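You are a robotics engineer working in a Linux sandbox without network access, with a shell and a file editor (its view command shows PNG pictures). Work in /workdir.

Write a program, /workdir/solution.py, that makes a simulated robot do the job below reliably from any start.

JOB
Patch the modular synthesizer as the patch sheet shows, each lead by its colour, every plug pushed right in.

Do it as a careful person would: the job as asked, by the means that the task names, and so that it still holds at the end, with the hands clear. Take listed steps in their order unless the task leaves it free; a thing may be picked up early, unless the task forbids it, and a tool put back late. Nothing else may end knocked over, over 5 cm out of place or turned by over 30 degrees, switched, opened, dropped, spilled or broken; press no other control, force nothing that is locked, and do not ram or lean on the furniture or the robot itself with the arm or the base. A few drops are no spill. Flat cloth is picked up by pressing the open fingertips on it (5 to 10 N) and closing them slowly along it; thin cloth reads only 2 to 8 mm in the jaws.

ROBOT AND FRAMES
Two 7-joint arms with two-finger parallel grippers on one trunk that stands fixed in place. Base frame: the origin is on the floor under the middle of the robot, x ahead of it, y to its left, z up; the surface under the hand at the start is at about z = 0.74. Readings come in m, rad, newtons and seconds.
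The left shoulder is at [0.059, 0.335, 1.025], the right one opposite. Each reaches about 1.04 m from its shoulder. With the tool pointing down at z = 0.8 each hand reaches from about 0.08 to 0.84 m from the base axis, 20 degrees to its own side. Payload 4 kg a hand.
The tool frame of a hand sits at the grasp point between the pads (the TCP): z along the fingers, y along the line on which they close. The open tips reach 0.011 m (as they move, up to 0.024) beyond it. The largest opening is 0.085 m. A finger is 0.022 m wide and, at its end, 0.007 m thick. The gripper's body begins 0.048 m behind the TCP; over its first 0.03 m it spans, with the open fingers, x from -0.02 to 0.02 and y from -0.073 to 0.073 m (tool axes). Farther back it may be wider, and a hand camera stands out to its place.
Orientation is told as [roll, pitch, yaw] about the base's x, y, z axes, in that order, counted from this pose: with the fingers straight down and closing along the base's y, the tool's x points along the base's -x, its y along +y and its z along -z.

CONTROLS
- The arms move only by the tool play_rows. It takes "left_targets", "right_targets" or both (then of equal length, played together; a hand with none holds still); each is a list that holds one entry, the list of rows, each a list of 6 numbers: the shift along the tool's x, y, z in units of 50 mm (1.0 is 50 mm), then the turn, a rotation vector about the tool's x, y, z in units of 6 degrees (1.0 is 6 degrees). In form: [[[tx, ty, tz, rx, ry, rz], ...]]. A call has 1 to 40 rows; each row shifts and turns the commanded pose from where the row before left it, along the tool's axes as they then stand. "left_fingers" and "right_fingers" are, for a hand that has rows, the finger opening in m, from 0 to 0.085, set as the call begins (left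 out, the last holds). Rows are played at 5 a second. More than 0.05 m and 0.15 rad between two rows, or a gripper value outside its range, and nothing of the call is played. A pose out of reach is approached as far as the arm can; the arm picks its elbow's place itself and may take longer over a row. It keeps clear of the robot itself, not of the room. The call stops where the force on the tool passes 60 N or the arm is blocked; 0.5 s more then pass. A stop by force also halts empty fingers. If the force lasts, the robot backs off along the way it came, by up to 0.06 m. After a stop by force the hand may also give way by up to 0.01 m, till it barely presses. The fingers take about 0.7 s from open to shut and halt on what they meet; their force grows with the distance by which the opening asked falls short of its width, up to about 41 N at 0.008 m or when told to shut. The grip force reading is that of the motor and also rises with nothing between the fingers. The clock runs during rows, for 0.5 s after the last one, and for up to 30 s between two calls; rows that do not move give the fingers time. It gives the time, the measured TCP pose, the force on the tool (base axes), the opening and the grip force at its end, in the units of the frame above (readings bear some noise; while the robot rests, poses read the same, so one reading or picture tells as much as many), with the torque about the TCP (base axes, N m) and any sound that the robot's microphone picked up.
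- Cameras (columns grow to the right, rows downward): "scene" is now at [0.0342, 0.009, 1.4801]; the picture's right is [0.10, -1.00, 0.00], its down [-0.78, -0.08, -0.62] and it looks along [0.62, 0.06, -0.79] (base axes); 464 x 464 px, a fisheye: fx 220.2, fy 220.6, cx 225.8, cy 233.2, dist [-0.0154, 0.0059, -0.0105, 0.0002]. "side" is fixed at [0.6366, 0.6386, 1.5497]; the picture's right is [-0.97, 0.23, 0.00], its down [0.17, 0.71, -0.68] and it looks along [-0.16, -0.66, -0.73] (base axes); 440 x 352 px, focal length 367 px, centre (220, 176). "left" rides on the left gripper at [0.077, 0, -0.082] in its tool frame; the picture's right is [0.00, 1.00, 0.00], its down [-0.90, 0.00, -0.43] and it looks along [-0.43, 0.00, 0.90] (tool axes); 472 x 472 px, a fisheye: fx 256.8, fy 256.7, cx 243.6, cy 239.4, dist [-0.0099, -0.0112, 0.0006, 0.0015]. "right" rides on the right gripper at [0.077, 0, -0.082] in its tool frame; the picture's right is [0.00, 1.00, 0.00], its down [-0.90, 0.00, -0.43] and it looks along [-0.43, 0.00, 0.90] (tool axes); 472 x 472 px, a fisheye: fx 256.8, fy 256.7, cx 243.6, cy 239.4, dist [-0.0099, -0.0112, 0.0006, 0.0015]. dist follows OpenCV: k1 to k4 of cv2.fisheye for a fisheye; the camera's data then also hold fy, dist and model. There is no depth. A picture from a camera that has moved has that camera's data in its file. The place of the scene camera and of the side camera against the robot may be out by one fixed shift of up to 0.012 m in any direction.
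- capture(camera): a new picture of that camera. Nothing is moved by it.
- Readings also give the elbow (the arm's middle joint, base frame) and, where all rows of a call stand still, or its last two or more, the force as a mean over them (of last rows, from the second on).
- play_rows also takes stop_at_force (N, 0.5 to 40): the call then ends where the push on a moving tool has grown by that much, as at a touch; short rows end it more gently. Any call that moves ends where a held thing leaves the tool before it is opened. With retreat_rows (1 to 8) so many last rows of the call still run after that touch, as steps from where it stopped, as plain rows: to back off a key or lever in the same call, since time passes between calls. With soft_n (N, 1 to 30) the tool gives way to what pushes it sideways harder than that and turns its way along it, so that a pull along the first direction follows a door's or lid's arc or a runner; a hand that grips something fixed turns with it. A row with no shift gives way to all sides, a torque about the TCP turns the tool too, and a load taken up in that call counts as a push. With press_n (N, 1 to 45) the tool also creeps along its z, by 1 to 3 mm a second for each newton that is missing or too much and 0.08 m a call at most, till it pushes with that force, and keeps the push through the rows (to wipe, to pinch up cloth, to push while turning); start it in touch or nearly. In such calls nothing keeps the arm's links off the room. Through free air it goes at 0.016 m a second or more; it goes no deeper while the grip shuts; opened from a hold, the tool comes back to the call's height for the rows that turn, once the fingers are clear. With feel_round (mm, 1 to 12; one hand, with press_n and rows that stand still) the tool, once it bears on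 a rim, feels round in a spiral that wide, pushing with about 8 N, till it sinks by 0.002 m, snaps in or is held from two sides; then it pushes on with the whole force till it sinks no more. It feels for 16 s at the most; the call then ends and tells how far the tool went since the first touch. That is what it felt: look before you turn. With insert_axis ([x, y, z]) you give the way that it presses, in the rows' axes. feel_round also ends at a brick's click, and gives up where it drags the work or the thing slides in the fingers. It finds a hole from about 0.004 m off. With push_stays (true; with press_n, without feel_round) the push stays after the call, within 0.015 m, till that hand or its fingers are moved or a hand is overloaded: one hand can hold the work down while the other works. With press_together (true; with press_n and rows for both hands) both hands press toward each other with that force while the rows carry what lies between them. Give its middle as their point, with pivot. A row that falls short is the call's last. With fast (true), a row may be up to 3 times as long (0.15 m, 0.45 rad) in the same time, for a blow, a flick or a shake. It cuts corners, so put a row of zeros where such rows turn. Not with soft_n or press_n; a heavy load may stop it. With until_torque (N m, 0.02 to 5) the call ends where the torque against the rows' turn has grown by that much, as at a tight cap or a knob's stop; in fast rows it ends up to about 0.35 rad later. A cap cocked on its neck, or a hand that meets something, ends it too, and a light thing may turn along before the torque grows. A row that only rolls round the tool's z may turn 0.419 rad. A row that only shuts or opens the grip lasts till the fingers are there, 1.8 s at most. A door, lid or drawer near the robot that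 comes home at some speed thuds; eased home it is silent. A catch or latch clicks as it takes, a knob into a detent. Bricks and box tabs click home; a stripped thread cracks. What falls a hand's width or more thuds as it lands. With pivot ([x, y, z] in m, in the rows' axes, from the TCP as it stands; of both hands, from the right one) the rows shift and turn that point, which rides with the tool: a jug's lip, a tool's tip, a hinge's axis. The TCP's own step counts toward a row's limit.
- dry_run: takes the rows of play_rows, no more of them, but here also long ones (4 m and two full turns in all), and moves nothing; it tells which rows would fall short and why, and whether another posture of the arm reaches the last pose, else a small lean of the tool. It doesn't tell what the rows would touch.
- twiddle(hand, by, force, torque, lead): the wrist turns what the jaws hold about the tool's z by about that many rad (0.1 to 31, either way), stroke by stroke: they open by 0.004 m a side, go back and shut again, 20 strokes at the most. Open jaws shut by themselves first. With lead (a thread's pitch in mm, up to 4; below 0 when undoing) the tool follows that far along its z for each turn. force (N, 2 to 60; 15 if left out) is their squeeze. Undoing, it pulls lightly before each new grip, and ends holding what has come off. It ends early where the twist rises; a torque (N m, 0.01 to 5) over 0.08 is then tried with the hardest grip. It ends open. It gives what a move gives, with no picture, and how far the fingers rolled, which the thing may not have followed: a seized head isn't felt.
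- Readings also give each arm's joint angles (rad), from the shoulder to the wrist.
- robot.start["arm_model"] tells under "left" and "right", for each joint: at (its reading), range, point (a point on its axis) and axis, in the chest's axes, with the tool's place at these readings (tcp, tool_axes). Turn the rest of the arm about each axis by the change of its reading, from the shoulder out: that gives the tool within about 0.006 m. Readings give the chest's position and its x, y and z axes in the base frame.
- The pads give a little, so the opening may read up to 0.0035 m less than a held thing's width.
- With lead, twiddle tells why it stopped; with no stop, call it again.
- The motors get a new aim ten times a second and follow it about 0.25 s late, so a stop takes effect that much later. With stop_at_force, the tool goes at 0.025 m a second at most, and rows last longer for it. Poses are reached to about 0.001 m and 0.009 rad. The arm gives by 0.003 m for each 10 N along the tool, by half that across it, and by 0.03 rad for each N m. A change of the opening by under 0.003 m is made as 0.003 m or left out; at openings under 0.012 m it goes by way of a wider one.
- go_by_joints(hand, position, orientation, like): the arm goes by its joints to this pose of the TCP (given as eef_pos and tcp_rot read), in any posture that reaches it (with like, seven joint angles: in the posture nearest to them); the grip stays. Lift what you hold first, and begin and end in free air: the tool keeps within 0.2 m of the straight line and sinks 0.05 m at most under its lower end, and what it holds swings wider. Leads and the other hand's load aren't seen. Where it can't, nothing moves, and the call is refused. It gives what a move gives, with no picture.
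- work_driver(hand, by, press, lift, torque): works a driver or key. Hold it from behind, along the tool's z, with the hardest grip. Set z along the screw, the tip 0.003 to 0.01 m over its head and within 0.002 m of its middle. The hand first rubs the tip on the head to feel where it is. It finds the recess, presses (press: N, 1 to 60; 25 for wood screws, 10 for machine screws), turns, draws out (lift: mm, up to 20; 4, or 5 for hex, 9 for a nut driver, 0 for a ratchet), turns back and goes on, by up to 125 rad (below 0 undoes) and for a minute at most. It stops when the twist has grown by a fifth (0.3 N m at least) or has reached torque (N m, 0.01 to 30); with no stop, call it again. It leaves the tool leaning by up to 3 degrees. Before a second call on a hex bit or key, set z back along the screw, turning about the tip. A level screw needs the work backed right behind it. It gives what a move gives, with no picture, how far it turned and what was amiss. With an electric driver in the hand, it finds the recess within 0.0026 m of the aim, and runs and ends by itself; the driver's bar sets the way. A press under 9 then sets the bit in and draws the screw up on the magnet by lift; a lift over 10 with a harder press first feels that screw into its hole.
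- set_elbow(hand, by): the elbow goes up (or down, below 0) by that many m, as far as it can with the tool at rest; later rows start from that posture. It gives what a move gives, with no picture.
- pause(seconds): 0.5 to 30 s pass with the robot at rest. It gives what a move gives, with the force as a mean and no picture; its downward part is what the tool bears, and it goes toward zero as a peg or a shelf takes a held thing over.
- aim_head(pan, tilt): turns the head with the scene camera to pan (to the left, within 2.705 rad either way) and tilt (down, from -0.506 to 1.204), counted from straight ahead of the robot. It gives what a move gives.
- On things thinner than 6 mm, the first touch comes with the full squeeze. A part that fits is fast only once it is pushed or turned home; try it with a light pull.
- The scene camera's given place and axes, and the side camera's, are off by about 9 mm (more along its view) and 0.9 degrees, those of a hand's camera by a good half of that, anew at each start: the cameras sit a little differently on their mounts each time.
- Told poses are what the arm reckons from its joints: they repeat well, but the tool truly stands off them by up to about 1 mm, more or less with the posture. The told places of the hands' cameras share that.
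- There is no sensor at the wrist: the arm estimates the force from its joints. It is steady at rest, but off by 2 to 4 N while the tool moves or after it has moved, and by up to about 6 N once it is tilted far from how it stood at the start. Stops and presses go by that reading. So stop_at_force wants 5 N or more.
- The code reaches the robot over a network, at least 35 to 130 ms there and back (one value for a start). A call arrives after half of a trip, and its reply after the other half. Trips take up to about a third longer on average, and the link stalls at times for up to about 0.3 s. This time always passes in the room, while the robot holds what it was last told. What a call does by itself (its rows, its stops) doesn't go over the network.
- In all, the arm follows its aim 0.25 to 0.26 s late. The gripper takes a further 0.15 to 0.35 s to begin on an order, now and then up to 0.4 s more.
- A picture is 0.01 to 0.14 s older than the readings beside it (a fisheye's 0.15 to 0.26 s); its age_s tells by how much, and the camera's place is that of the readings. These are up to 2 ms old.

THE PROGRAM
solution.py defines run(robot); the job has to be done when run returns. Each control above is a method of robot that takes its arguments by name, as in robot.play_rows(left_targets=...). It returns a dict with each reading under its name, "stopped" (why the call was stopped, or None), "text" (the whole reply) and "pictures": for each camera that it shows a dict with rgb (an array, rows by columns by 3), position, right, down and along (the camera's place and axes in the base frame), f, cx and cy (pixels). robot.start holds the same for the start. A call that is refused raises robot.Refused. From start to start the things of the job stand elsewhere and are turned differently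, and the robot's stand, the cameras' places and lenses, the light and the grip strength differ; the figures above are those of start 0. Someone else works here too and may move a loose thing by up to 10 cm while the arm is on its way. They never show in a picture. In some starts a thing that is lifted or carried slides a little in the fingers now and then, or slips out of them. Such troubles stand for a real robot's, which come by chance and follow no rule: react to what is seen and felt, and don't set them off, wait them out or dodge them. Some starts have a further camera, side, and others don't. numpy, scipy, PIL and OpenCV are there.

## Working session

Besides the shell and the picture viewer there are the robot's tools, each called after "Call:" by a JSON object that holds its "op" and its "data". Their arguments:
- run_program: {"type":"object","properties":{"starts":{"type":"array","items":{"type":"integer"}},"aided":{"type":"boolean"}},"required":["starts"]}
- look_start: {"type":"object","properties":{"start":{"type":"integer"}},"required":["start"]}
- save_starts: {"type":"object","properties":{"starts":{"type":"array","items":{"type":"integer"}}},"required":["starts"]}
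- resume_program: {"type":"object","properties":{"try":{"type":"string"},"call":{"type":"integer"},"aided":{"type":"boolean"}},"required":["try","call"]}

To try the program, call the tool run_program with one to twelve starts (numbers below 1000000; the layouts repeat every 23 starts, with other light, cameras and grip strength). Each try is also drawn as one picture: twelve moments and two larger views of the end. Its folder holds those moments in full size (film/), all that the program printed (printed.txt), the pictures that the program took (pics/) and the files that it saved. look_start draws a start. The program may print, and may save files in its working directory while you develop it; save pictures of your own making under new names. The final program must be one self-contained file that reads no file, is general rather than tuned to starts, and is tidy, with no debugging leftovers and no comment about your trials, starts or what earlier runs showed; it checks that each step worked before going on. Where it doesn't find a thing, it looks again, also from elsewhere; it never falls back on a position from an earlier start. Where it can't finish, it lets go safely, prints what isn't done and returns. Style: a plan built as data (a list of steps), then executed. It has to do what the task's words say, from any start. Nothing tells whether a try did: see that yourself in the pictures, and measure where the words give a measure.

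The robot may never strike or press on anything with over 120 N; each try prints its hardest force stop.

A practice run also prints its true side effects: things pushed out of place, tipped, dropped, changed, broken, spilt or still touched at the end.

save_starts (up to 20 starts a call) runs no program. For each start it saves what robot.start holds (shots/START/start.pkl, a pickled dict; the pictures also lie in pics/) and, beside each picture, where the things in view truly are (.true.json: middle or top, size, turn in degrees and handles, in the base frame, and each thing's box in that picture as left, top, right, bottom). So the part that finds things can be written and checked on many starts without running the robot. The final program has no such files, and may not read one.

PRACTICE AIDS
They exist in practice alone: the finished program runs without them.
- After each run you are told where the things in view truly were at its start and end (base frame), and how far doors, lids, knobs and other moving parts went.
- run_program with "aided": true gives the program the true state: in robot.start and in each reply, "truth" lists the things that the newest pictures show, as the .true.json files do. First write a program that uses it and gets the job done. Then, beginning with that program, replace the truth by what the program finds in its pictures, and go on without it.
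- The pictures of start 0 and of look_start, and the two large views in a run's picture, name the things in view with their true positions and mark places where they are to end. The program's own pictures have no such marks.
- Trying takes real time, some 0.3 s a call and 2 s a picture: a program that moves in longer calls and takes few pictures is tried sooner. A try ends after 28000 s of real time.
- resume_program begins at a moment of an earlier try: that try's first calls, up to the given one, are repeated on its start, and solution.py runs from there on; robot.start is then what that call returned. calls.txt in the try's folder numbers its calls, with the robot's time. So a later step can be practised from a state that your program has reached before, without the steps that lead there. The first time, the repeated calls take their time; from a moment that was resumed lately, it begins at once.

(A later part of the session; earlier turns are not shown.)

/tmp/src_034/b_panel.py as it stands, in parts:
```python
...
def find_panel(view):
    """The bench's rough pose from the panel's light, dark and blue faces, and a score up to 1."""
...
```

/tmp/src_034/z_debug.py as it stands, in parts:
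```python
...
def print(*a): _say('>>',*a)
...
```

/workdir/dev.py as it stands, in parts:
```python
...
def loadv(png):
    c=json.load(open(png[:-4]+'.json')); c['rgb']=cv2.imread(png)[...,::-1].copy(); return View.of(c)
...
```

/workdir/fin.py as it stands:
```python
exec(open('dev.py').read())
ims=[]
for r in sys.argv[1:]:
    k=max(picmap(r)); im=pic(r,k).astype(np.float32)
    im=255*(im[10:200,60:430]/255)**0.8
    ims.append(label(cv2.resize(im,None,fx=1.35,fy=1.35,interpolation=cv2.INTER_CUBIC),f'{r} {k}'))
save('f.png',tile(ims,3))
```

Call:
{"op": "save_starts", "data": {"starts": [32205,500001,500002,500003,500004,500005,500006,500007,500008,500009,500010,500011,500012,500013,500014,500015,500016,500017,500018,500019]}}

```text
shots/32205: start.pkl, pics/000_scene.true.json, pics/000_right.true.json, pics/000_left.true.json, pics/000_side.true.json
shots/500001: start.pkl, pics/000_scene.true.json, pics/000_right.true.json, pics/000_left.true.json, pics/000_side.true.json
shots/500002: start.pkl, pics/000_scene.true.json, pics/000_right.true.json, pics/000_left.true.json, pics/000_side.true.json
shots/500003: start.pkl, pics/000_scene.true.json, pics/000_right.true.json, pics/000_left.true.json, pics/000_side.true.json
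shots/500004: start.pkl, pics/000_scene.true.json, pics/000_right.true.json, pics/000_left.true.json, pics/000_side.true.json
shots/500005: start.pkl, pics/000_scene.true.json, pics/000_right.true.json, pics/000_left.true.json, pics/000_side.true.json
shots/500006: start.pkl, pics/000_scene.true.json, pics/000_right.true.json, pics/000_left.true.json, pics/000_side.true.json
shots/500007: start.pkl, pics/000_scene.true.json, pics/000_right.true.json, pics/000_left.true.json, pics/000_side.true.json
shots/500008: start.pkl, pics/000_scene.true.json, pics/000_right.true.json, pics/000_left.true.json, pics/000_side.true.json
shots/500009: start.pkl, pics/000_scene.true.json, pics/000_right.true.json, pics/000_left.true.json, pics/000_side.true.json
shots/500010: start.pkl, pics/000_scene.true.json, pics/000_right.true.json, pics/000_left.true.json, pics/000_side.true.json
shots/500011: start.pkl, pics/000_scene.true.json, pics/000_right.true.json, pics/000_left.true.json, pics/000_side.true.json
shots/500012: start.pkl, pics/000_scene.true.json, pics/000_right.true.json, pics/000_left.true.json, pics/000_side.true.json
shots/500013: start.pkl, pics/000_scene.true.json, pics/000_right.true.json, pics/000_left.true.json, pics/000_side.true.json
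shots/500014: start.pkl, pics/000_scene.true.json, pics/000_right.true.json, pics/000_left.true.json, pics/000_side.true.json
shots/500015: start.pkl, pics/000_scene.true.json, pics/000_right.true.json, pics/000_left.true.json, pics/000_side.true.json
shots/500016: start.pkl, pics/000_scene.true.json, pics/000_right.true.json, pics/000_left.true.json, pics/000_side.true.json
shots/500017: start.pkl, pics/000_scene.true.json, pics/000_right.true.json, pics/000_left.true.json, pics/000_side.true.json
shots/500018: start.pkl, pics/000_scene.true.json, pics/000_right.true.json, pics/000_left.true.json, pics/000_side.true.json
shots/500019: start.pkl, pics/000_scene.true.json, pics/000_right.true.json, pics/000_left.true.json, pics/000_side.true.json
```

Call:
{"op": "save_starts", "data": {"starts": [500020,500021,500022,500023,500024,500025,500026,500027,500028,500029,500030,500031,500032,500033,500034,500035,500036,500037,500038,500039]}}

```text
shots/500020: start.pkl, pics/000_scene.true.json, pics/000_right.true.json, pics/000_left.true.json, pics/000_side.true.json
shots/500021: start.pkl, pics/000_scene.true.json, pics/000_right.true.json, pics/000_left.true.json, pics/000_side.true.json
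shots/500022: start.pkl, pics/000_scene.true.json, pics/000_right.true.json, pics/000_left.true.json, pics/000_side.true.json
shots/500023: start.pkl, pics/000_scene.true.json, pics/000_right.true.json, pics/000_left.true.json, pics/000_side.true.json
shots/500024: start.pkl, pics/000_scene.true.json, pics/000_right.true.json, pics/000_left.true.json, pics/000_side.true.json
shots/500025: start.pkl, pics/000_scene.true.json, pics/000_right.true.json, pics/000_left.true.json, pics/000_side.true.json
shots/500026: start.pkl, pics/000_scene.true.json, pics/000_right.true.json, pics/000_left.true.json, pics/000_side.true.json
shots/500027: start.pkl, pics/000_scene.true.json, pics/000_right.true.json, pics/000_left.true.json, pics/000_side.true.json
shots/500028: start.pkl, pics/000_scene.true.json, pics/000_right.true.json, pics/000_left.true.json, pics/000_side.true.json
shots/500029: start.pkl, pics/000_scene.true.json, pics/000_right.true.json, pics/000_left.true.json, pics/000_side.true.json
shots/500030: start.pkl, pics/000_scene.true.json, pics/000_right.true.json, pics/000_left.true.json, pics/000_side.true.json
shots/500031: start.pkl, pics/000_scene.true.json, pics/000_right.true.json, pics/000_left.true.json, pics/000_side.true.json
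shots/500032: start.pkl, pics/000_scene.true.json, pics/000_right.true.json, pics/000_left.true.json, pics/000_side.true.json
shots/500033: start.pkl, pics/000_scene.true.json, pics/000_right.true.json, pics/000_left.true.json, pics/000_side.true.json
shots/500034: start.pkl, pics/000_scene.true.json, pics/000_right.true.json, pics/000_left.true.json, pics/000_side.true.json
shots/500035: start.pkl, pics/000_scene.true.json, pics/000_right.true.json, pics/000_left.true.json, pics/000_side.true.json
shots/500036: start.pkl, pics/000_scene.true.json, pics/000_right.true.json, pics/000_left.true.json, pics/000_side.true.json
shots/500037: start.pkl, pics/000_scene.true.json, pics/000_right.true.json, pics/000_left.true.json, pics/000_side.true.json
shots/500038: start.pkl, pics/000_scene.true.json, pics/000_right.true.json, pics/000_left.true.json, pics/000_side.true.json
shots/500039: start.pkl, pics/000_scene.true.json, pics/000_right.true.json, pics/000_left.true.json, pics/000_side.true.json
```

Call:
{"op": "save_starts", "data": {"starts": [500040,500041,500042,500043,500044,500045,500046,500047,500048,500049,500050,500051,500052,500053,500054,500055,500056,500057,500058,500059]}}

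```text
shots/500040: start.pkl, pics/000_scene.true.json, pics/000_right.true.json, pics/000_left.true.json, pics/000_side.true.json
shots/500041: start.pkl, pics/000_scene.true.json, pics/000_right.true.json, pics/000_left.true.json, pics/000_side.true.json
shots/500042: start.pkl, pics/000_scene.true.json, pics/000_right.true.json, pics/000_left.true.json, pics/000_side.true.json
shots/500043: start.pkl, pics/000_scene.true.json, pics/000_right.true.json, pics/000_left.true.json, pics/000_side.true.json
shots/500044: start.pkl, pics/000_scene.true.json, pics/000_right.true.json, pics/000_left.true.json, pics/000_side.true.json
shots/500045: start.pkl, pics/000_scene.true.json, pics/000_right.true.json, pics/000_left.true.json, pics/000_side.true.json
shots/500046: start.pkl, pics/000_scene.true.json, pics/000_right.true.json, pics/000_left.true.json, pics/000_side.true.json
shots/500047: start.pkl, pics/000_scene.true.json, pics/000_right.true.json, pics/000_left.true.json, pics/000_side.true.json
shots/500048: start.pkl, pics/000_scene.true.json, pics/000_right.true.json, pics/000_left.true.json, pics/000_side.true.json
shots/500049: start.pkl, pics/000_scene.true.json, pics/000_right.true.json, pics/000_left.true.json, pics/000_side.true.json
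shots/500050: start.pkl, pics/000_scene.true.json, pics/000_right.true.json, pics/000_left.true.json, pics/000_side.true.json
shots/500051: start.pkl, pics/000_scene.true.json, pics/000_right.true.json, pics/000_left.true.json, pics/000_side.true.json
shots/500052: start.pkl, pics/000_scene.true.json, pics/000_right.true.json, pics/000_left.true.json, pics/000_side.true.json
shots/500053: start.pkl, pics/000_scene.true.json, pics/000_right.true.json, pics/000_left.true.json, pics/000_side.true.json
shots/500054: start.pkl, pics/000_scene.true.json, pics/000_right.true.json, pics/000_left.true.json, pics/000_side.true.json
shots/500055: start.pkl, pics/000_scene.true.json, pics/000_right.true.json, pics/000_left.true.json, pics/000_side.true.json
shots/500056: start.pkl, pics/000_scene.true.json, pics/000_right.true.json, pics/000_left.true.json, pics/000_side.true.json
shots/500057: start.pkl, pics/000_scene.true.json, pics/000_right.true.json, pics/000_left.true.json, pics/000_side.true.json
shots/500058: start.pkl, pics/000_scene.true.json, pics/000_right.true.json, pics/000_left.true.json, pics/000_side.true.json
shots/500059: start.pkl, pics/000_scene.true.json, pics/000_right.true.json, pics/000_left.true.json, pics/000_side.true.json
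```

Call:
{"op": "save_starts", "data": {"starts": [500060,500061,500062,500063,500064,500065,500066,500067,500068,500069,500070,500071,500072,500073,500074,500075,500076,500077,500078,500079]}}

```text
shots/500060: start.pkl, pics/000_scene.true.json, pics/000_right.true.json, pics/000_left.true.json, pics/000_side.true.json
shots/500061: start.pkl, pics/000_scene.true.json, pics/000_right.true.json, pics/000_left.true.json, pics/000_side.true.json
shots/500062: start.pkl, pics/000_scene.true.json, pics/000_right.true.json, pics/000_left.true.json, pics/000_side.true.json
shots/500063: start.pkl, pics/000_scene.true.json, pics/000_right.true.json, pics/000_left.true.json, pics/000_side.true.json
shots/500064: start.pkl, pics/000_scene.true.json, pics/000_right.true.json, pics/000_left.true.json, pics/000_side.true.json
shots/500065: start.pkl, pics/000_scene.true.json, pics/000_right.true.json, pics/000_left.true.json, pics/000_side.true.json
shots/500066: start.pkl, pics/000_scene.true.json, pics/000_right.true.json, pics/000_left.true.json, pics/000_side.true.json
shots/500067: start.pkl, pics/000_scene.true.json, pics/000_right.true.json, pics/000_left.true.json, pics/000_side.true.json
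shots/500068: start.pkl, pics/000_scene.true.json, pics/000_right.true.json, pics/000_left.true.json, pics/000_side.true.json
shots/500069: start.pkl, pics/000_scene.true.json, pics/000_right.true.json, pics/000_left.true.json, pics/000_side.true.json
shots/500070: start.pkl, pics/000_scene.true.json, pics/000_right.true.json, pics/000_left.true.json, pics/000_side.true.json
shots/500071: start.pkl, pics/000_scene.true.json, pics/000_right.true.json, pics/000_left.true.json, pics/000_side.true.json
shots/500072: start.pkl, pics/000_scene.true.json, pics/000_right.true.json, pics/000_left.true.json, pics/000_side.true.json
shots/500073: start.pkl, pics/000_scene.true.json, pics/000_right.true.json, pics/000_left.true.json, pics/000_side.true.json
shots/500074: start.pkl, pics/000_scene.true.json, pics/000_right.true.json, pics/000_left.true.json, pics/000_side.true.json
shots/500075: start.pkl, pics/000_scene.true.json, pics/000_right.true.json, pics/000_left.true.json, pics/000_side.true.json
shots/500076: start.pkl, pics/000_scene.true.json, pics/000_right.true.json, pics/000_left.true.json, pics/000_side.true.json
shots/500077: start.pkl, pics/000_scene.true.json, pics/000_right.true.json, pics/000_left.true.json, pics/000_side.true.json
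shots/500078: start.pkl, pics/000_scene.true.json, pics/000_right.true.json, pics/000_left.true.json, pics/000_side.true.json
shots/500079: start.pkl, pics/000_scene.true.json, pics/000_right.true.json, pics/000_left.true.json, pics/000_side.true.json
```

Call:
{"op": "save_starts", "data": {"starts": [500080,500081,500082,500083,500084,500085,500086,500087,500088,500089,500090,500091,500092,500093,500094,500095,500096,500097,500098,500099]}}

```text
shots/500080: start.pkl, pics/000_scene.true.json, pics/000_right.true.json, pics/000_left.true.json, pics/000_side.true.json
shots/500081: start.pkl, pics/000_scene.true.json, pics/000_right.true.json, pics/000_left.true.json, pics/000_side.true.json
shots/500082: start.pkl, pics/000_scene.true.json, pics/000_right.true.json, pics/000_left.true.json, pics/000_side.true.json
shots/500083: start.pkl, pics/000_scene.true.json, pics/000_right.true.json, pics/000_left.true.json, pics/000_side.true.json
shots/500084: start.pkl, pics/000_scene.true.json, pics/000_right.true.json, pics/000_left.true.json, pics/000_side.true.json
shots/500085: start.pkl, pics/000_scene.true.json, pics/000_right.true.json, pics/000_left.true.json, pics/000_side.true.json
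shots/500086: start.pkl, pics/000_scene.true.json, pics/000_right.true.json, pics/000_left.true.json, pics/000_side.true.json
shots/500087: start.pkl, pics/000_scene.true.json, pics/000_right.true.json, pics/000_left.true.json, pics/000_side.true.json
shots/500088: start.pkl, pics/000_scene.true.json, pics/000_right.true.json, pics/000_left.true.json, pics/000_side.true.json
shots/500089: start.pkl, pics/000_scene.true.json, pics/000_right.true.json, pics/000_left.true.json, pics/000_side.true.json
shots/500090: start.pkl, pics/000_scene.true.json, pics/000_right.true.json, pics/000_left.true.json, pics/000_side.true.json
shots/500091: start.pkl, pics/000_scene.true.json, pics/000_right.true.json, pics/000_left.true.json, pics/000_side.true.json
shots/500092: start.pkl, pics/000_scene.true.json, pics/000_right.true.json, pics/000_left.true.json, pics/000_side.true.json
shots/500093: start.pkl, pics/000_scene.true.json, pics/000_right.true.json, pics/000_left.true.json, pics/000_side.true.json
shots/500094: start.pkl, pics/000_scene.true.json, pics/000_right.true.json, pics/000_left.true.json, pics/000_side.true.json
shots/500095: start.pkl, pics/000_scene.true.json, pics/000_right.true.json, pics/000_left.true.json, pics/000_side.true.json
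shots/500096: start.pkl, pics/000_scene.true.json, pics/000_right.true.json, pics/000_left.true.json, pics/000_side.true.json
shots/500097: start.pkl, pics/000_scene.true.json, pics/000_right.true.json, pics/000_left.true.json, pics/000_side.true.json
shots/500098: start.pkl, pics/000_scene.true.json, pics/000_right.true.json, pics/000_left.true.json, pics/000_side.true.json
shots/500099: start.pkl, pics/000_scene.true.json, pics/000_right.true.json, pics/000_left.true.json, pics/000_side.true.json
```

```bash
cd /workdir && cat > expo.py <<'E'
exec(open('dev.py').read())
rows=[]
for d in sorted(glob.glob('shots/*')):
    s=int(d.split('/')[1])
    for cam in ('left','right','scene'):
        im=cv2.imread(f'{d}/pics/000_{cam}.png')[...,::-1].astype(np.float32)
        c=im[90:330,110:360].reshape(-1,3); g=im.mean(-1)
        hp=(g-cv2.GaussianBlur(g,(0,0),1.0))[90:330,110:360]
        rows.append((s,cam,c.mean(),(c[:,0]>250).mean(),*np.log(c.mean(0)[[0,2]]/c.mean(0)[1]),np.percentile(abs(hp),99)/c.mean()*100,np.median(abs(hp))/c.mean()*100))
for cams in (('left','right'),('scene',)):
    R=[r for r in rows if r[1] in cams]; A=np.array([r[2:] for r in R]); print(cams,len(R))
    for k,n in enumerate(('mean','clip','r/g','b/g','sharp','grain')):
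        o=np.argsort(A[:,k]); print(n,np.percentile(A[:,k],[5,50,95]).round(2),'lo',[(R[i][0],R[i][1][0],round(float(A[i,k]),2)) for i in o[:3]],'hi',[(R[i][0],R[i][1][0],round(float(A[i,k]),2)) for i in o[-5:]])
bad=[]
for d in sorted(glob.glob('shots/*')):
    b,sc=find_panel(loadv(f'{d}/pics/000_scene.png'))
    if sc<0.8: bad.append((d,round(float(sc),2)))
print(bad)
E
python3 expo.py
```

```text
('left', 'right') 246
mean [64.02 78.5  96.78] lo [(4, 'r', 54.7), (500062, 'l', 56.73), (500067, 'r', 56.73)] hi [(500044, 'r', 105.51), (2, 'r', 107.08), (500096, 'r', 108.23), (500079, 'r', 122.5), (32205, 'l', 149.54)]
clip [0. 0. 0.] lo [(0, 'l', 0.0), (0, 'r', 0.0), (1, 'l', 0.0)] hi [(500096, 'r', 0.0), (500096, 'l', 0.0), (500067, 'l', 0.0), (500079, 'r', 0.0), (32205, 'l', 0.04)]
r/g [0.13 0.2  0.26] lo [(2, 'r', 0.04), (6, 'r', 0.08), (500049, 'r', 0.08)] hi [(500067, 'r', 0.28), (500077, 'l', 0.28), (500023, 'l', 0.3), (500035, 'l', 0.3), (500056, 'r', 0.33)]
b/g [-0.38 -0.29 -0.22] lo [(500047, 'l', -0.4), (500091, 'l', -0.4), (500035, 'l', -0.39)] hi [(500003, 'r', -0.19), (500059, 'r', -0.19), (500038, 'r', -0.18), (500049, 'r', -0.16), (2, 'r', -0.15)]
sharp [10.61 18.21 28.46] lo [(500072, 'r', 6.85), (21, 'r', 7.07), (500087, 'r', 7.44)] hi [(21, 'l', 31.93), (500063, 'l', 33.45), (500061, 'l', 36.14), (500048, 'r', 37.51), (500064, 'l', 37.68)]
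grain [0.84 1.22 1.87] lo [(500072, 'r', 0.58), (500018, 'r', 0.72), (500051, 'l', 0.73)] hi [(500014, 'l', 1.96), (500063, 'l', 2.0), (500043, 'l', 2.02), (500086, 'r', 2.03), (500043, 'r', 2.07)]
('scene',) 123
mean [ 68.37  83.57 107.17] lo [(4, 's', 54.33), (500051, 's', 57.24), (500046, 's', 63.83)] hi [(2, 's', 111.64), (500092, 's', 122.28), (500098, 's', 122.62), (500088, 's', 133.33), (500016, 's', 134.61)]
clip [0. 0. 0.] lo [(0, 's', 0.0), (1, 's', 0.0), (10, 's', 0.0)] hi [(500099, 's', 0.0), (6, 's', 0.0), (8, 's', 0.0), (500088, 's', 0.0), (500016, 's', 0.0)]
r/g [0.02 0.08 0.14] lo [(500032, 's', -0.03), (6, 's', -0.0), (500064, 's', 0.0)] hi [(500022, 's', 0.15), (500062, 's', 0.16), (500021, 's', 0.17), (500093, 's', 0.19), (7, 's', 0.2)]
b/g [-0.24 -0.16 -0.08] lo [(500021, 's', -0.29), (500093, 's', -0.28), (500043, 's', -0.27)] hi [(18, 's', -0.08), (500061, 's', -0.08), (500088, 's', -0.08), (500069, 's', -0.06), (500024, 's', -0.05)]
sharp [19.8  28.33 41.08] lo [(500030, 's', 17.89), (500088, 's', 18.01), (21, 's', 18.95)] hi [(500017, 's', 41.22), (4, 's', 41.82), (500048, 's', 42.4), (500021, 's', 43.31), (500051, 's', 46.19)]
grain [0.91 1.47 2.07] lo [(2, 's', 0.64), (500016, 's', 0.73), (500060, 's', 0.77)] hi [(5, 's', 2.11), (500087, 's', 2.2), (0, 's', 2.2), (500094, 's', 2.31), (500009, 's', 2.6)]
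[('shots/500028', 0.7), ('shots/500033', 0.74), ('shots/500088', 0.77)]
```

Call:
{"op": "run_program", "data": {"starts": [500079,500072,500087,500056,500035,500047,500049,500062,500067,500028]}}

```text
start 500079: the program ran to its end; ended at 720 s after 396 calls; force stops 0; side effects: none; picture: runs/040_start500079/film.png
truly, at the start (base frame, m): yellow patch lead middle [0.572, 0.316, 0.743]; yellow patch plug middle [0.682, 0.328, 0.746], turned -98.0 degrees; yellow patch plug middle [0.674, 0.274, 0.746], turned -98.0 degrees; green patch lead middle [0.533, 0.2, 0.743]; green patch plug middle [0.643, 0.212, 0.746], turned -97.0 degrees; green patch plug middle [0.636, 0.159, 0.746], turned -97.0 degrees; red patch lead middle [0.497, 0.09, 0.745]; red patch plug middle [0.609, 0.079, 0.746], turned -105.0 degrees; red patch plug middle [0.592, 0.039, 0.746], turned -107.0 degrees; white patch lead middle [0.56, 0.053, 0.743]; white patch plug middle [0.666, 0.021, 0.746], turned -121.0 degrees; white patch plug middle [0.638, -0.025, 0.746], turned -120.0 degrees; blue patch lead middle [0.561, -0.103, 0.743]; blue patch plug middle [0.672, -0.11, 0.746], turned -108.0 degrees; blue patch plug middle [0.655, -0.161, 0.746], turned -108.0 degrees; orange patch lead middle [0.588, -0.32, 0.743]
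truly, at the end (base frame, m): yellow patch lead middle [0.616, 0.094, 0.837]; yellow patch plug middle [0.69, -0.01, 0.848], turned -90.0 degrees; yellow patch plug middle [0.69, 0.2, 0.848], turned -90.0 degrees; green patch lead middle [0.61, -0.017, 0.799]; green patch plug middle [0.69, -0.07, 0.848], turned 90.0 degrees; green patch plug middle [0.69, 0.021, 0.848], turned 89.0 degrees; red patch lead middle [0.599, 0.197, 0.802]; red patch plug middle [0.69, 0.23, 0.848], turned -90.0 degrees; red patch plug middle [0.69, 0.17, 0.848], turned -90.0 degrees; white patch lead middle [0.596, -0.141, 0.809]; white patch plug middle [0.69, -0.13, 0.848], turned -90.0 degrees; white patch plug middle [0.69, -0.16, 0.848], turned -90.0 degrees; blue patch lead middle [0.608, 0.094, 0.804]; blue patch plug middle [0.69, 0.11, 0.848], turned -18.0 degrees; blue patch plug middle [0.69, 0.05, 0.848], turned -90.0 degrees; orange patch lead middle [0.595, -0.063, 0.819]
all leads are patched

start 500072: the program ran to its end; ended at 739 s after 416 calls; force stops 0; side effects: none; picture: runs/040_start500072/film.png
truly, at the start (base frame, m): yellow patch lead middle [0.403, 0.804, 0.743]; yellow patch plug middle [0.511, 0.779, 0.746], turned -117.0 degrees; yellow patch plug middle [0.487, 0.731, 0.746], turned -117.0 degrees; green patch lead middle [0.429, 0.637, 0.743]; green patch plug middle [0.539, 0.655, 0.746], turned -95.0 degrees; green patch plug middle [0.534, 0.602, 0.746], turned -95.0 degrees; red patch lead middle [0.473, 0.534, 0.744]; red patch plug middle [0.58, 0.557, 0.746], turned -90.0 degrees; red patch plug middle [0.583, 0.505, 0.746], turned -92.0 degrees; white patch lead middle [0.502, 0.467, 0.743]; white patch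 plug middle [0.609, 0.439, 0.746], turned -119.0 degrees; white patch plug middle [0.583, 0.391, 0.746], turned -119.0 degrees; blue patch lead middle [0.455, 0.311, 0.743]; blue patch plug middle [0.565, 0.302, 0.746], turned -109.0 degrees; blue patch plug middle [0.548, 0.251, 0.746], turned -109.0 degrees; orange patch lead middle [0.61, 0.201, 0.743]
truly, at the end (base frame, m): yellow patch lead middle [0.568, 0.542, 0.831]; yellow patch plug middle [0.64, 0.44, 0.848], turned 93.0 degrees; yellow patch plug middle [0.64, 0.65, 0.848], turned -90.0 degrees; green patch lead middle [0.558, 0.429, 0.809]; green patch plug middle [0.64, 0.38, 0.848], turned -90.0 degrees; green patch plug middle [0.64, 0.47, 0.848], turned -90.0 degrees; red patch lead middle [0.552, 0.65, 0.802]; red patch plug middle [0.64, 0.68, 0.848], turned -90.0 degrees; red patch plug middle [0.64, 0.62, 0.848], turned -90.0 degrees; white patch lead middle [0.543, 0.289, 0.821]; white patch plug middle [0.64, 0.29, 0.848], turned 70.0 degrees; white patch plug middle [0.64, 0.32, 0.848], turned 90.0 degrees; blue patch lead middle [0.548, 0.531, 0.814]; blue patch plug middle [0.64, 0.5, 0.848], turned -90.0 degrees; blue patch plug middle [0.64, 0.56, 0.848], turned -90.0 degrees; orange patch lead middle [0.557, 0.389, 0.805]
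all leads are patched

start 500087: the program ran to its end; ended at 696 s after 403 calls; force stops 0; side effects: none; picture: runs/040_start500087/film.png
truly, at the start (base frame, m): yellow patch lead middle [0.197, 0.678, 0.743]; yellow patch plug middle [0.299, 0.724, 0.746], turned -80.0 degrees; yellow patch plug middle [0.308, 0.671, 0.746], turned -80.0 degrees; green patch lead middle [0.31, 0.552, 0.743]; green patch plug middle [0.365, 0.648, 0.746], turned -44.0 degrees; green patch plug middle [0.404, 0.61, 0.746], turned -44.0 degrees; red patch lead middle [0.435, 0.41, 0.743]; red patch plug middle [0.451, 0.52, 0.746], turned -23.0 degrees; red patch plug middle [0.501, 0.499, 0.746], turned -23.0 degrees; white patch lead middle [0.575, 0.365, 0.743]; white patch plug middle [0.581, 0.475, 0.746], turned -17.0 degrees; white patch plug middle [0.633, 0.459, 0.746], turned -17.0 degrees; blue patch lead middle [0.5, 0.262, 0.743]; blue patch plug middle [0.575, 0.344, 0.746], turned -57.0 degrees; blue patch plug middle [0.605, 0.299, 0.746], turned -57.0 degrees; orange patch lead middle [0.78, 0.243, 0.743]
truly, at the end (base frame, m): yellow patch lead middle [0.472, 0.535, 0.833]; yellow patch plug middle [0.601, 0.516, 0.848], turned -45.0 degrees; yellow patch plug middle [0.452, 0.664, 0.848], turned -45.0 degrees; green patch lead middle [0.541, 0.44, 0.827]; green patch plug middle [0.58, 0.537, 0.848], turned 135.0 degrees; green patch plug middle [0.643, 0.474, 0.848], turned -18.0 degrees; red patch lead middle [0.382, 0.595, 0.813]; red patch plug middle [0.431, 0.686, 0.848], turned -45.0 degrees; red patch plug middle [0.474, 0.643, 0.848], turned -45.0 degrees; white patch lead middle [0.628, 0.35, 0.816]; white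 patch plug middle [0.707, 0.41, 0.848], turned 135.0 degrees; white patch plug middle [0.685, 0.431, 0.848], turned 134.0 degrees; blue patch lead middle [0.473, 0.513, 0.805]; blue patch plug middle [0.516, 0.601, 0.848], turned -45.0 degrees; blue patch plug middle [0.559, 0.558, 0.848], turned -45.0 degrees; orange patch lead middle [0.575, 0.408, 0.818]
all leads are patched

start 500056: the program ran to its end; ended at 782 s after 426 calls; force stops 0; side effects: none; picture: runs/040_start500056/film.png
truly, at the start (base frame, m): yellow patch lead middle [0.572, 0.316, 0.743]; yellow patch plug middle [0.682, 0.328, 0.746], turned -98.0 degrees; yellow patch plug middle [0.674, 0.274, 0.746], turned -98.0 degrees; green patch lead middle [0.533, 0.2, 0.743]; green patch plug middle [0.643, 0.212, 0.746], turned -97.0 degrees; green patch plug middle [0.636, 0.159, 0.746], turned -97.0 degrees; red patch lead middle [0.497, 0.09, 0.745]; red patch plug middle [0.609, 0.079, 0.746], turned -105.0 degrees; red patch plug middle [0.592, 0.039, 0.746], turned -107.0 degrees; white patch lead middle [0.56, 0.053, 0.743]; white patch plug middle [0.666, 0.021, 0.746], turned -121.0 degrees; white patch plug middle [0.638, -0.025, 0.746], turned -120.0 degrees; blue patch lead middle [0.561, -0.103, 0.743]; blue patch plug middle [0.672, -0.11, 0.746], turned -108.0 degrees; blue patch plug middle [0.655, -0.161, 0.746], turned -108.0 degrees; orange patch lead middle [0.588, -0.32, 0.743]
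truly, at the end (base frame, m): yellow patch lead middle [0.613, 0.094, 0.827]; yellow patch plug middle [0.69, -0.01, 0.848], turned -90.0 degrees; yellow patch plug middle [0.69, 0.2, 0.848], turned -90.0 degrees; green patch lead middle [0.597, -0.015, 0.828]; green patch plug middle [0.69, 0.02, 0.848], turned 96.0 degrees; green patch plug middle [0.69, -0.07, 0.848], turned -90.0 degrees; red patch lead middle [0.602, 0.202, 0.805]; red patch plug middle [0.69, 0.17, 0.848], turned 176.0 degrees; red patch plug middle [0.69, 0.23, 0.848], turned -90.0 degrees; white patch lead middle [0.592, -0.145, 0.815]; white patch plug middle [0.69, -0.13, 0.848], turned -90.0 degrees; white patch plug middle [0.69, -0.16, 0.848], turned -90.0 degrees; blue patch lead middle [0.61, 0.093, 0.802]; blue patch plug middle [0.69, 0.11, 0.848], turned 43.0 degrees; blue patch plug middle [0.69, 0.05, 0.848], turned -90.0 degrees; orange patch lead middle [0.592, -0.065, 0.824]
the green plug does not go into its jack
all leads are patched

start 500035: the program ran to its end; ended at 732 s after 393 calls; force stops 0; side effects: none; picture: runs/040_start500035/film.png
truly, at the start (base frame, m): yellow patch lead middle [0.545, 0.393, 0.743]; yellow patch plug middle [0.651, 0.357, 0.746], turned -123.0 degrees; yellow patch plug middle [0.621, 0.312, 0.746], turned -123.0 degrees; green patch lead middle [0.534, 0.187, 0.743]; green patch plug middle [0.623, 0.252, 0.746], turned -68.0 degrees; green patch plug middle [0.644, 0.202, 0.746], turned -68.0 degrees; red patch lead middle [0.525, 0.087, 0.743]; red patch plug middle [0.634, 0.107, 0.746], turned -94.0 degrees; red patch plug middle [0.631, 0.053, 0.746], turned -94.0 degrees; white patch lead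 middle [0.483, -0.083, 0.744]; white patch plug middle [0.584, -0.039, 0.746], turned -81.0 degrees; white patch plug middle [0.595, -0.092, 0.746], turned -81.0 degrees; blue patch lead middle [0.567, -0.11, 0.743]; blue patch plug middle [0.675, -0.084, 0.746], turned -91.0 degrees; blue patch plug middle [0.675, -0.138, 0.746], turned -91.0 degrees; orange patch lead middle [0.559, -0.19, 0.743]
truly, at the end (base frame, m): yellow patch lead middle [0.614, 0.094, 0.831]; yellow patch plug middle [0.69, -0.01, 0.848], turned -90.0 degrees; yellow patch plug middle [0.69, 0.2, 0.848], turned -88.0 degrees; green patch lead middle [0.601, -0.023, 0.818]; green patch plug middle [0.69, -0.07, 0.848], turned -90.0 degrees; green patch plug middle [0.69, 0.02, 0.848], turned -90.0 degrees; red patch lead middle [0.595, 0.202, 0.811]; red patch plug middle [0.69, 0.17, 0.848], turned 90.0 degrees; red patch plug middle [0.69, 0.23, 0.848], turned 89.0 degrees; white patch lead middle [0.619, -0.097, 0.824]; white patch plug middle [0.69, -0.13, 0.848], turned -90.0 degrees; white patch plug middle [0.69, -0.16, 0.848], turned -90.0 degrees; blue patch lead middle [0.598, 0.082, 0.811]; blue patch plug middle [0.69, 0.05, 0.848], turned -92.0 degrees; blue patch plug middle [0.69, 0.11, 0.848], turned -90.0 degrees; orange patch lead middle [0.609, -0.08, 0.807]
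all leads are patched

start 500047: the program ran to its end; ended at 772 s after 400 calls; force stops 0; side effects: none; picture: runs/040_start500047/film.png
truly, at the start (base frame, m): yellow patch lead middle [0.736, -0.171, 0.744]; yellow patch plug middle [0.844, -0.197, 0.746], turned -117.0 degrees; yellow patch plug middle [0.819, -0.245, 0.746], turned -117.0 degrees; green patch lead middle [0.701, -0.236, 0.744]; green patch plug middle [0.751, -0.335, 0.746], turned -167.0 degrees; green patch plug middle [0.699, -0.347, 0.746], turned -167.0 degrees; red patch lead middle [0.557, -0.294, 0.743]; red patch plug middle [0.647, -0.359, 0.746], turned -140.0 degrees; red patch plug middle [0.605, -0.394, 0.746], turned -140.0 degrees; white patch lead middle [0.502, -0.447, 0.745]; white patch plug middle [0.604, -0.486, 0.746], turned -124.0 degrees; white patch plug middle [0.574, -0.53, 0.746], turned -124.0 degrees; blue patch lead middle [0.415, -0.372, 0.743]; blue patch plug middle [0.514, -0.423, 0.746], turned -131.0 degrees; blue patch plug middle [0.479, -0.464, 0.746], turned -131.0 degrees; orange patch lead middle [0.341, -0.549, 0.743]
truly, at the end (base frame, m): yellow patch lead middle [0.639, -0.364, 0.824]; yellow patch plug middle [0.622, -0.495, 0.848], turned -136.0 degrees; yellow patch plug middle [0.771, -0.346, 0.848], turned -135.0 degrees; green patch lead middle [0.557, -0.434, 0.823]; green patch plug middle [0.58, -0.537, 0.848], turned -135.0 degrees; green patch plug middle [0.643, -0.474, 0.848], turned -143.0 degrees; red patch lead middle [0.701, -0.275, 0.815]; red patch plug middle [0.792, -0.325, 0.848], turned -135.0 degrees; red patch plug middle [0.749, -0.368, 0.848], turned -135.0 degrees; white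 patch lead middle [0.473, -0.528, 0.802]; white patch plug middle [0.537, -0.58, 0.848], turned 42.0 degrees; white patch plug middle [0.516, -0.601, 0.848], turned -135.0 degrees; blue patch lead middle [0.628, -0.368, 0.802]; blue patch plug middle [0.665, -0.452, 0.848], turned 53.0 degrees; blue patch plug middle [0.707, -0.41, 0.848], turned -135.0 degrees; orange patch lead middle [0.519, -0.472, 0.809]
all leads are patched

start 500049: the program ran to its end; ended at 738 s after 407 calls; force stops 0; side effects: none; picture: runs/040_start500049/film.png
truly, at the start (base frame, m): yellow patch lead middle [0.403, 0.804, 0.743]; yellow patch plug middle [0.511, 0.779, 0.746], turned -117.0 degrees; yellow patch plug middle [0.487, 0.731, 0.746], turned -117.0 degrees; green patch lead middle [0.429, 0.638, 0.743]; green patch plug middle [0.538, 0.656, 0.746], turned -95.0 degrees; green patch plug middle [0.534, 0.602, 0.746], turned -95.0 degrees; red patch lead middle [0.473, 0.534, 0.744]; red patch plug middle [0.58, 0.557, 0.746], turned -90.0 degrees; red patch plug middle [0.582, 0.505, 0.746], turned -92.0 degrees; white patch lead middle [0.502, 0.467, 0.743]; white patch plug middle [0.609, 0.439, 0.746], turned -119.0 degrees; white patch plug middle [0.583, 0.392, 0.746], turned -119.0 degrees; blue patch lead middle [0.454, 0.312, 0.743]; blue patch plug middle [0.565, 0.302, 0.746], turned -109.0 degrees; blue patch plug middle [0.548, 0.251, 0.746], turned -109.0 degrees; orange patch lead middle [0.61, 0.201, 0.743]
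truly, at the end (base frame, m): yellow patch lead middle [0.569, 0.543, 0.826]; yellow patch plug middle [0.64, 0.44, 0.848], turned -90.0 degrees; yellow patch plug middle [0.64, 0.65, 0.848], turned -90.0 degrees; green patch lead middle [0.558, 0.428, 0.808]; green patch plug middle [0.639, 0.38, 0.848], turned -90.0 degrees; green patch plug middle [0.64, 0.47, 0.848], turned -90.0 degrees; red patch lead middle [0.543, 0.654, 0.81]; red patch plug middle [0.64, 0.68, 0.848], turned -90.0 degrees; red patch plug middle [0.64, 0.62, 0.848], turned -90.0 degrees; white patch lead middle [0.541, 0.289, 0.826]; white patch plug middle [0.64, 0.29, 0.848], turned -109.0 degrees; white patch plug middle [0.64, 0.32, 0.848], turned 90.0 degrees; blue patch lead middle [0.545, 0.528, 0.819]; blue patch plug middle [0.64, 0.5, 0.848], turned -90.0 degrees; blue patch plug middle [0.64, 0.56, 0.848], turned -90.0 degrees; orange patch lead middle [0.557, 0.386, 0.805]
all leads are patched

start 500062: the program ran to its end; ended at 717 s after 401 calls; force stops 0; side effects: none; picture: runs/040_start500062/film.png
truly, at the start (base frame, m): yellow patch lead middle [0.495, 0.474, 0.743]; yellow patch plug middle [0.599, 0.435, 0.746], turned -125.0 degrees; yellow patch plug middle [0.568, 0.39, 0.746], turned -125.0 degrees; green patch lead middle [0.483, 0.236, 0.743]; green patch plug middle [0.591, 0.296, 0.746], turned -64.0 degrees; green patch plug middle [0.58, 0.228, 0.746], turned -71.0 degrees; red patch lead middle [0.524, 0.148, 0.743]; red patch plug middle [0.628, 0.171, 0.746], turned -92.0 degrees; red patch plug middle [0.635, 0.119, 0.746], turned -92.0 degrees; white patch lead middle [0.56, 0.085, 0.743]; white patch plug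 middle [0.675, 0.075, 0.746], turned -124.0 degrees; white patch plug middle [0.645, 0.03, 0.746], turned -124.0 degrees; blue patch lead middle [0.436, -0.031, 0.742]; blue patch plug middle [0.541, 0.008, 0.746], turned -84.0 degrees; blue patch plug middle [0.546, -0.046, 0.746], turned -84.0 degrees; orange patch lead middle [0.542, -0.211, 0.743]
truly, at the end (base frame, m): yellow patch lead middle [0.614, 0.195, 0.835]; yellow patch plug middle [0.69, 0.09, 0.848], turned -91.0 degrees; yellow patch plug middle [0.69, 0.3, 0.848], turned -90.0 degrees; green patch lead middle [0.601, 0.076, 0.805]; green patch plug middle [0.69, 0.03, 0.848], turned 91.0 degrees; green patch plug middle [0.69, 0.12, 0.848], turned 89.0 degrees; red patch lead middle [0.598, 0.302, 0.804]; red patch plug middle [0.69, 0.33, 0.848], turned -90.0 degrees; red patch plug middle [0.69, 0.27, 0.848], turned -90.0 degrees; white patch lead middle [0.609, -0.083, 0.814]; white patch plug middle [0.69, -0.03, 0.848], turned -90.0 degrees; white patch plug middle [0.69, -0.06, 0.848], turned -90.0 degrees; blue patch lead middle [0.596, 0.183, 0.817]; blue patch plug middle [0.69, 0.15, 0.848], turned -90.0 degrees; blue patch plug middle [0.69, 0.21, 0.848], turned -90.0 degrees; orange patch lead middle [0.595, 0.033, 0.818]
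all leads are patched

start 500067: the program ran to its end; ended at 703 s after 368 calls; force stops 0; side effects: none; picture: runs/040_start500067/film.png
truly, at the start (base frame, m): yellow patch lead middle [0.496, 0.359, 0.743]; yellow patch plug middle [0.606, 0.339, 0.746], turned -114.0 degrees; yellow patch plug middle [0.584, 0.29, 0.746], turned -114.0 degrees; green patch lead middle [0.53, 0.166, 0.744]; green patch plug middle [0.626, 0.223, 0.746], turned -74.0 degrees; green patch plug middle [0.638, 0.174, 0.746], turned -73.0 degrees; red patch lead middle [0.533, 0.094, 0.744]; red patch plug middle [0.638, 0.126, 0.746], turned -85.0 degrees; red patch plug middle [0.642, 0.073, 0.746], turned -87.0 degrees; white patch lead middle [0.518, -0.094, 0.743]; white patch plug middle [0.604, -0.023, 0.746], turned -65.0 degrees; white patch plug middle [0.627, -0.072, 0.746], turned -65.0 degrees; blue patch lead middle [0.497, -0.178, 0.743]; blue patch plug middle [0.598, -0.133, 0.746], turned -80.0 degrees; blue patch plug middle [0.608, -0.186, 0.746], turned -80.0 degrees; orange patch lead middle [0.555, -0.322, 0.743]
truly, at the end (base frame, m): yellow patch lead middle [0.617, 0.095, 0.829]; yellow patch plug middle [0.69, -0.009, 0.848], turned -92.0 degrees; yellow patch plug middle [0.69, 0.2, 0.848], turned -90.0 degrees; green patch lead middle [0.607, -0.026, 0.805]; green patch plug middle [0.69, -0.07, 0.848], turned -90.0 degrees; green patch plug middle [0.69, 0.021, 0.848], turned -91.0 degrees; red patch lead middle [0.616, 0.181, 0.806]; red patch plug middle [0.69, 0.17, 0.848], turned -66.0 degrees; red patch plug middle [0.69, 0.23, 0.848], turned 90.0 degrees; white patch lead middle [0.593, -0.15, 0.818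]; white patch plug middle [0.69, -0.16, 0.848], turned -90.0 degrees; white patch plug middle [0.69, -0.13, 0.848], turned -90.0 degrees; blue patch lead middle [0.602, 0.08, 0.808]; blue patch plug middle [0.69, 0.05, 0.848], turned -90.0 degrees; blue patch plug middle [0.69, 0.11, 0.848], turned -90.0 degrees; orange patch lead middle [0.596, -0.066, 0.817]
all leads are patched

start 500028: the program ran to its end; ended at 651 s after 360 calls; force stops 0; side effects: none; picture: runs/040_start500028/film.png
truly, at the start (base frame, m): yellow patch lead middle [0.439, 0.335, 0.743]; yellow patch plug middle [0.55, 0.334, 0.746], turned -104.0 degrees; yellow patch plug middle [0.536, 0.282, 0.746], turned -104.0 degrees; green patch lead middle [0.503, 0.177, 0.743]; green patch plug middle [0.611, 0.201, 0.746], turned -92.0 degrees; green patch plug middle [0.609, 0.147, 0.746], turned -92.0 degrees; red patch lead middle [0.471, 0.075, 0.743]; red patch plug middle [0.582, 0.087, 0.746], turned -98.0 degrees; red patch plug middle [0.574, 0.033, 0.746], turned -98.0 degrees; white patch lead middle [0.487, -0.086, 0.744]; white patch plug middle [0.549, -0.002, 0.746], turned -58.0 degrees; white patch plug middle [0.611, -0.067, 0.746], turned -73.0 degrees; blue patch lead middle [0.49, -0.113, 0.743]; blue patch plug middle [0.601, -0.112, 0.746], turned -100.0 degrees; blue patch plug middle [0.589, -0.162, 0.746], turned -103.0 degrees; orange patch lead middle [0.504, -0.19, 0.743]
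truly, at the end (base frame, m): yellow patch lead middle [0.617, 0.094, 0.832]; yellow patch plug middle [0.69, -0.01, 0.848], turned -88.0 degrees; yellow patch plug middle [0.69, 0.2, 0.848], turned -90.0 degrees; green patch lead middle [0.6, -0.029, 0.821]; green patch plug middle [0.69, 0.02, 0.848], turned 90.0 degrees; green patch plug middle [0.69, -0.07, 0.848], turned 90.0 degrees; red patch lead middle [0.591, 0.201, 0.813]; red patch plug middle [0.69, 0.23, 0.848], turned -90.0 degrees; red patch plug middle [0.69, 0.17, 0.848], turned -90.0 degrees; white patch lead middle [0.611, -0.135, 0.796]; white patch plug middle [0.69, -0.16, 0.848], turned -90.0 degrees; white patch plug middle [0.69, -0.13, 0.848], turned -89.0 degrees; blue patch lead middle [0.599, 0.082, 0.803]; blue patch plug middle [0.69, 0.11, 0.848], turned -90.0 degrees; blue patch plug middle [0.69, 0.05, 0.848], turned -91.0 degrees; orange patch lead middle [0.593, -0.062, 0.812]
all leads are patched
```

```bash
cd /workdir && sed -i 's/fx=1.35,fy=1.35/fx=0.95,fy=0.95/; s/tile(ims,3)/tile(ims,4)/' fin.py && python3 fin.py $(for s in 500079 500072 500087 500056 500035 500047 500049 500062 500067 500028; do echo 040_start$s; done); for d in runs/03[34]_start* runs/040_start*; do echo "$d: $(grep -v 'all leads are patched' $d/printed.txt | sort | uniq -c | tr '\n' ';' | cut -c1-200)"; done; grep -il 'thud\|pop' runs/03[34]_start*/*.txt runs/040_start*/*.txt; md5sum solution.py runs/040_start500028/solution.py
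```

```text
runs/033_start2300: 
runs/033_start4604:       1 the blue plug does not go into its jack;      1 the fingers missed the blue plug;
runs/034_start11510: 
runs/034_start13801: 
runs/034_start16113:       1 the green plug does not go into its jack;
runs/034_start18415: 
runs/034_start20717:       1 the fingers missed the white plug;
runs/034_start23019: 
runs/034_start25308: 
runs/034_start27602: 
runs/034_start29903: 
runs/034_start32205:       1 no loose orange plug is in sight;      7 the orange lead is not where it was expected;
runs/034_start6906:       1 the left hand did not get where it was sent: stopped in row 6 (left hand): the held thing left the tool; the commanded pose is now the measured one;
runs/034_start9221:       1 the orange plug does not go into its jack;
runs/040_start500028: 
runs/040_start500035: 
runs/040_start500047: 
runs/040_start500049: 
runs/040_start500056:       1 the green plug does not go into its jack;
runs/040_start500062: 
runs/040_start500067: 
runs/040_start500072: 
runs/040_start500079: 
runs/040_start500087: 
07468abb014b74c70dcfa2b05d5a0ed0  solution.py
07468abb014b74c70dcfa2b05d5a0ed0  runs/040_start500028/solution.py
```

View /workdir/v/f.png

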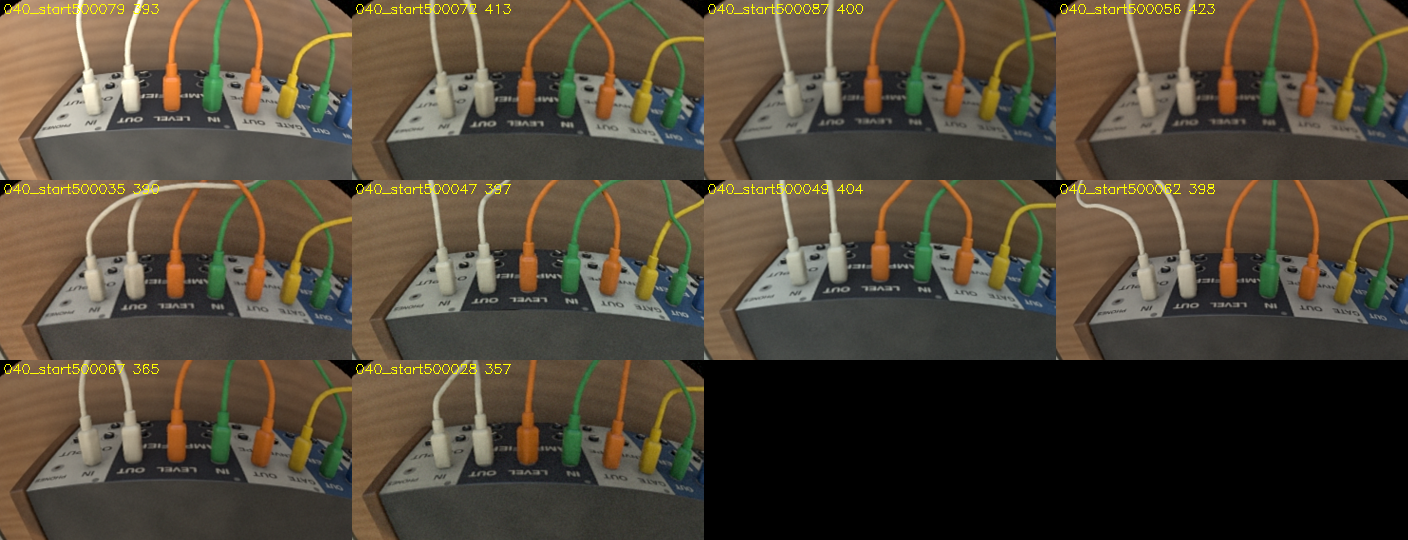

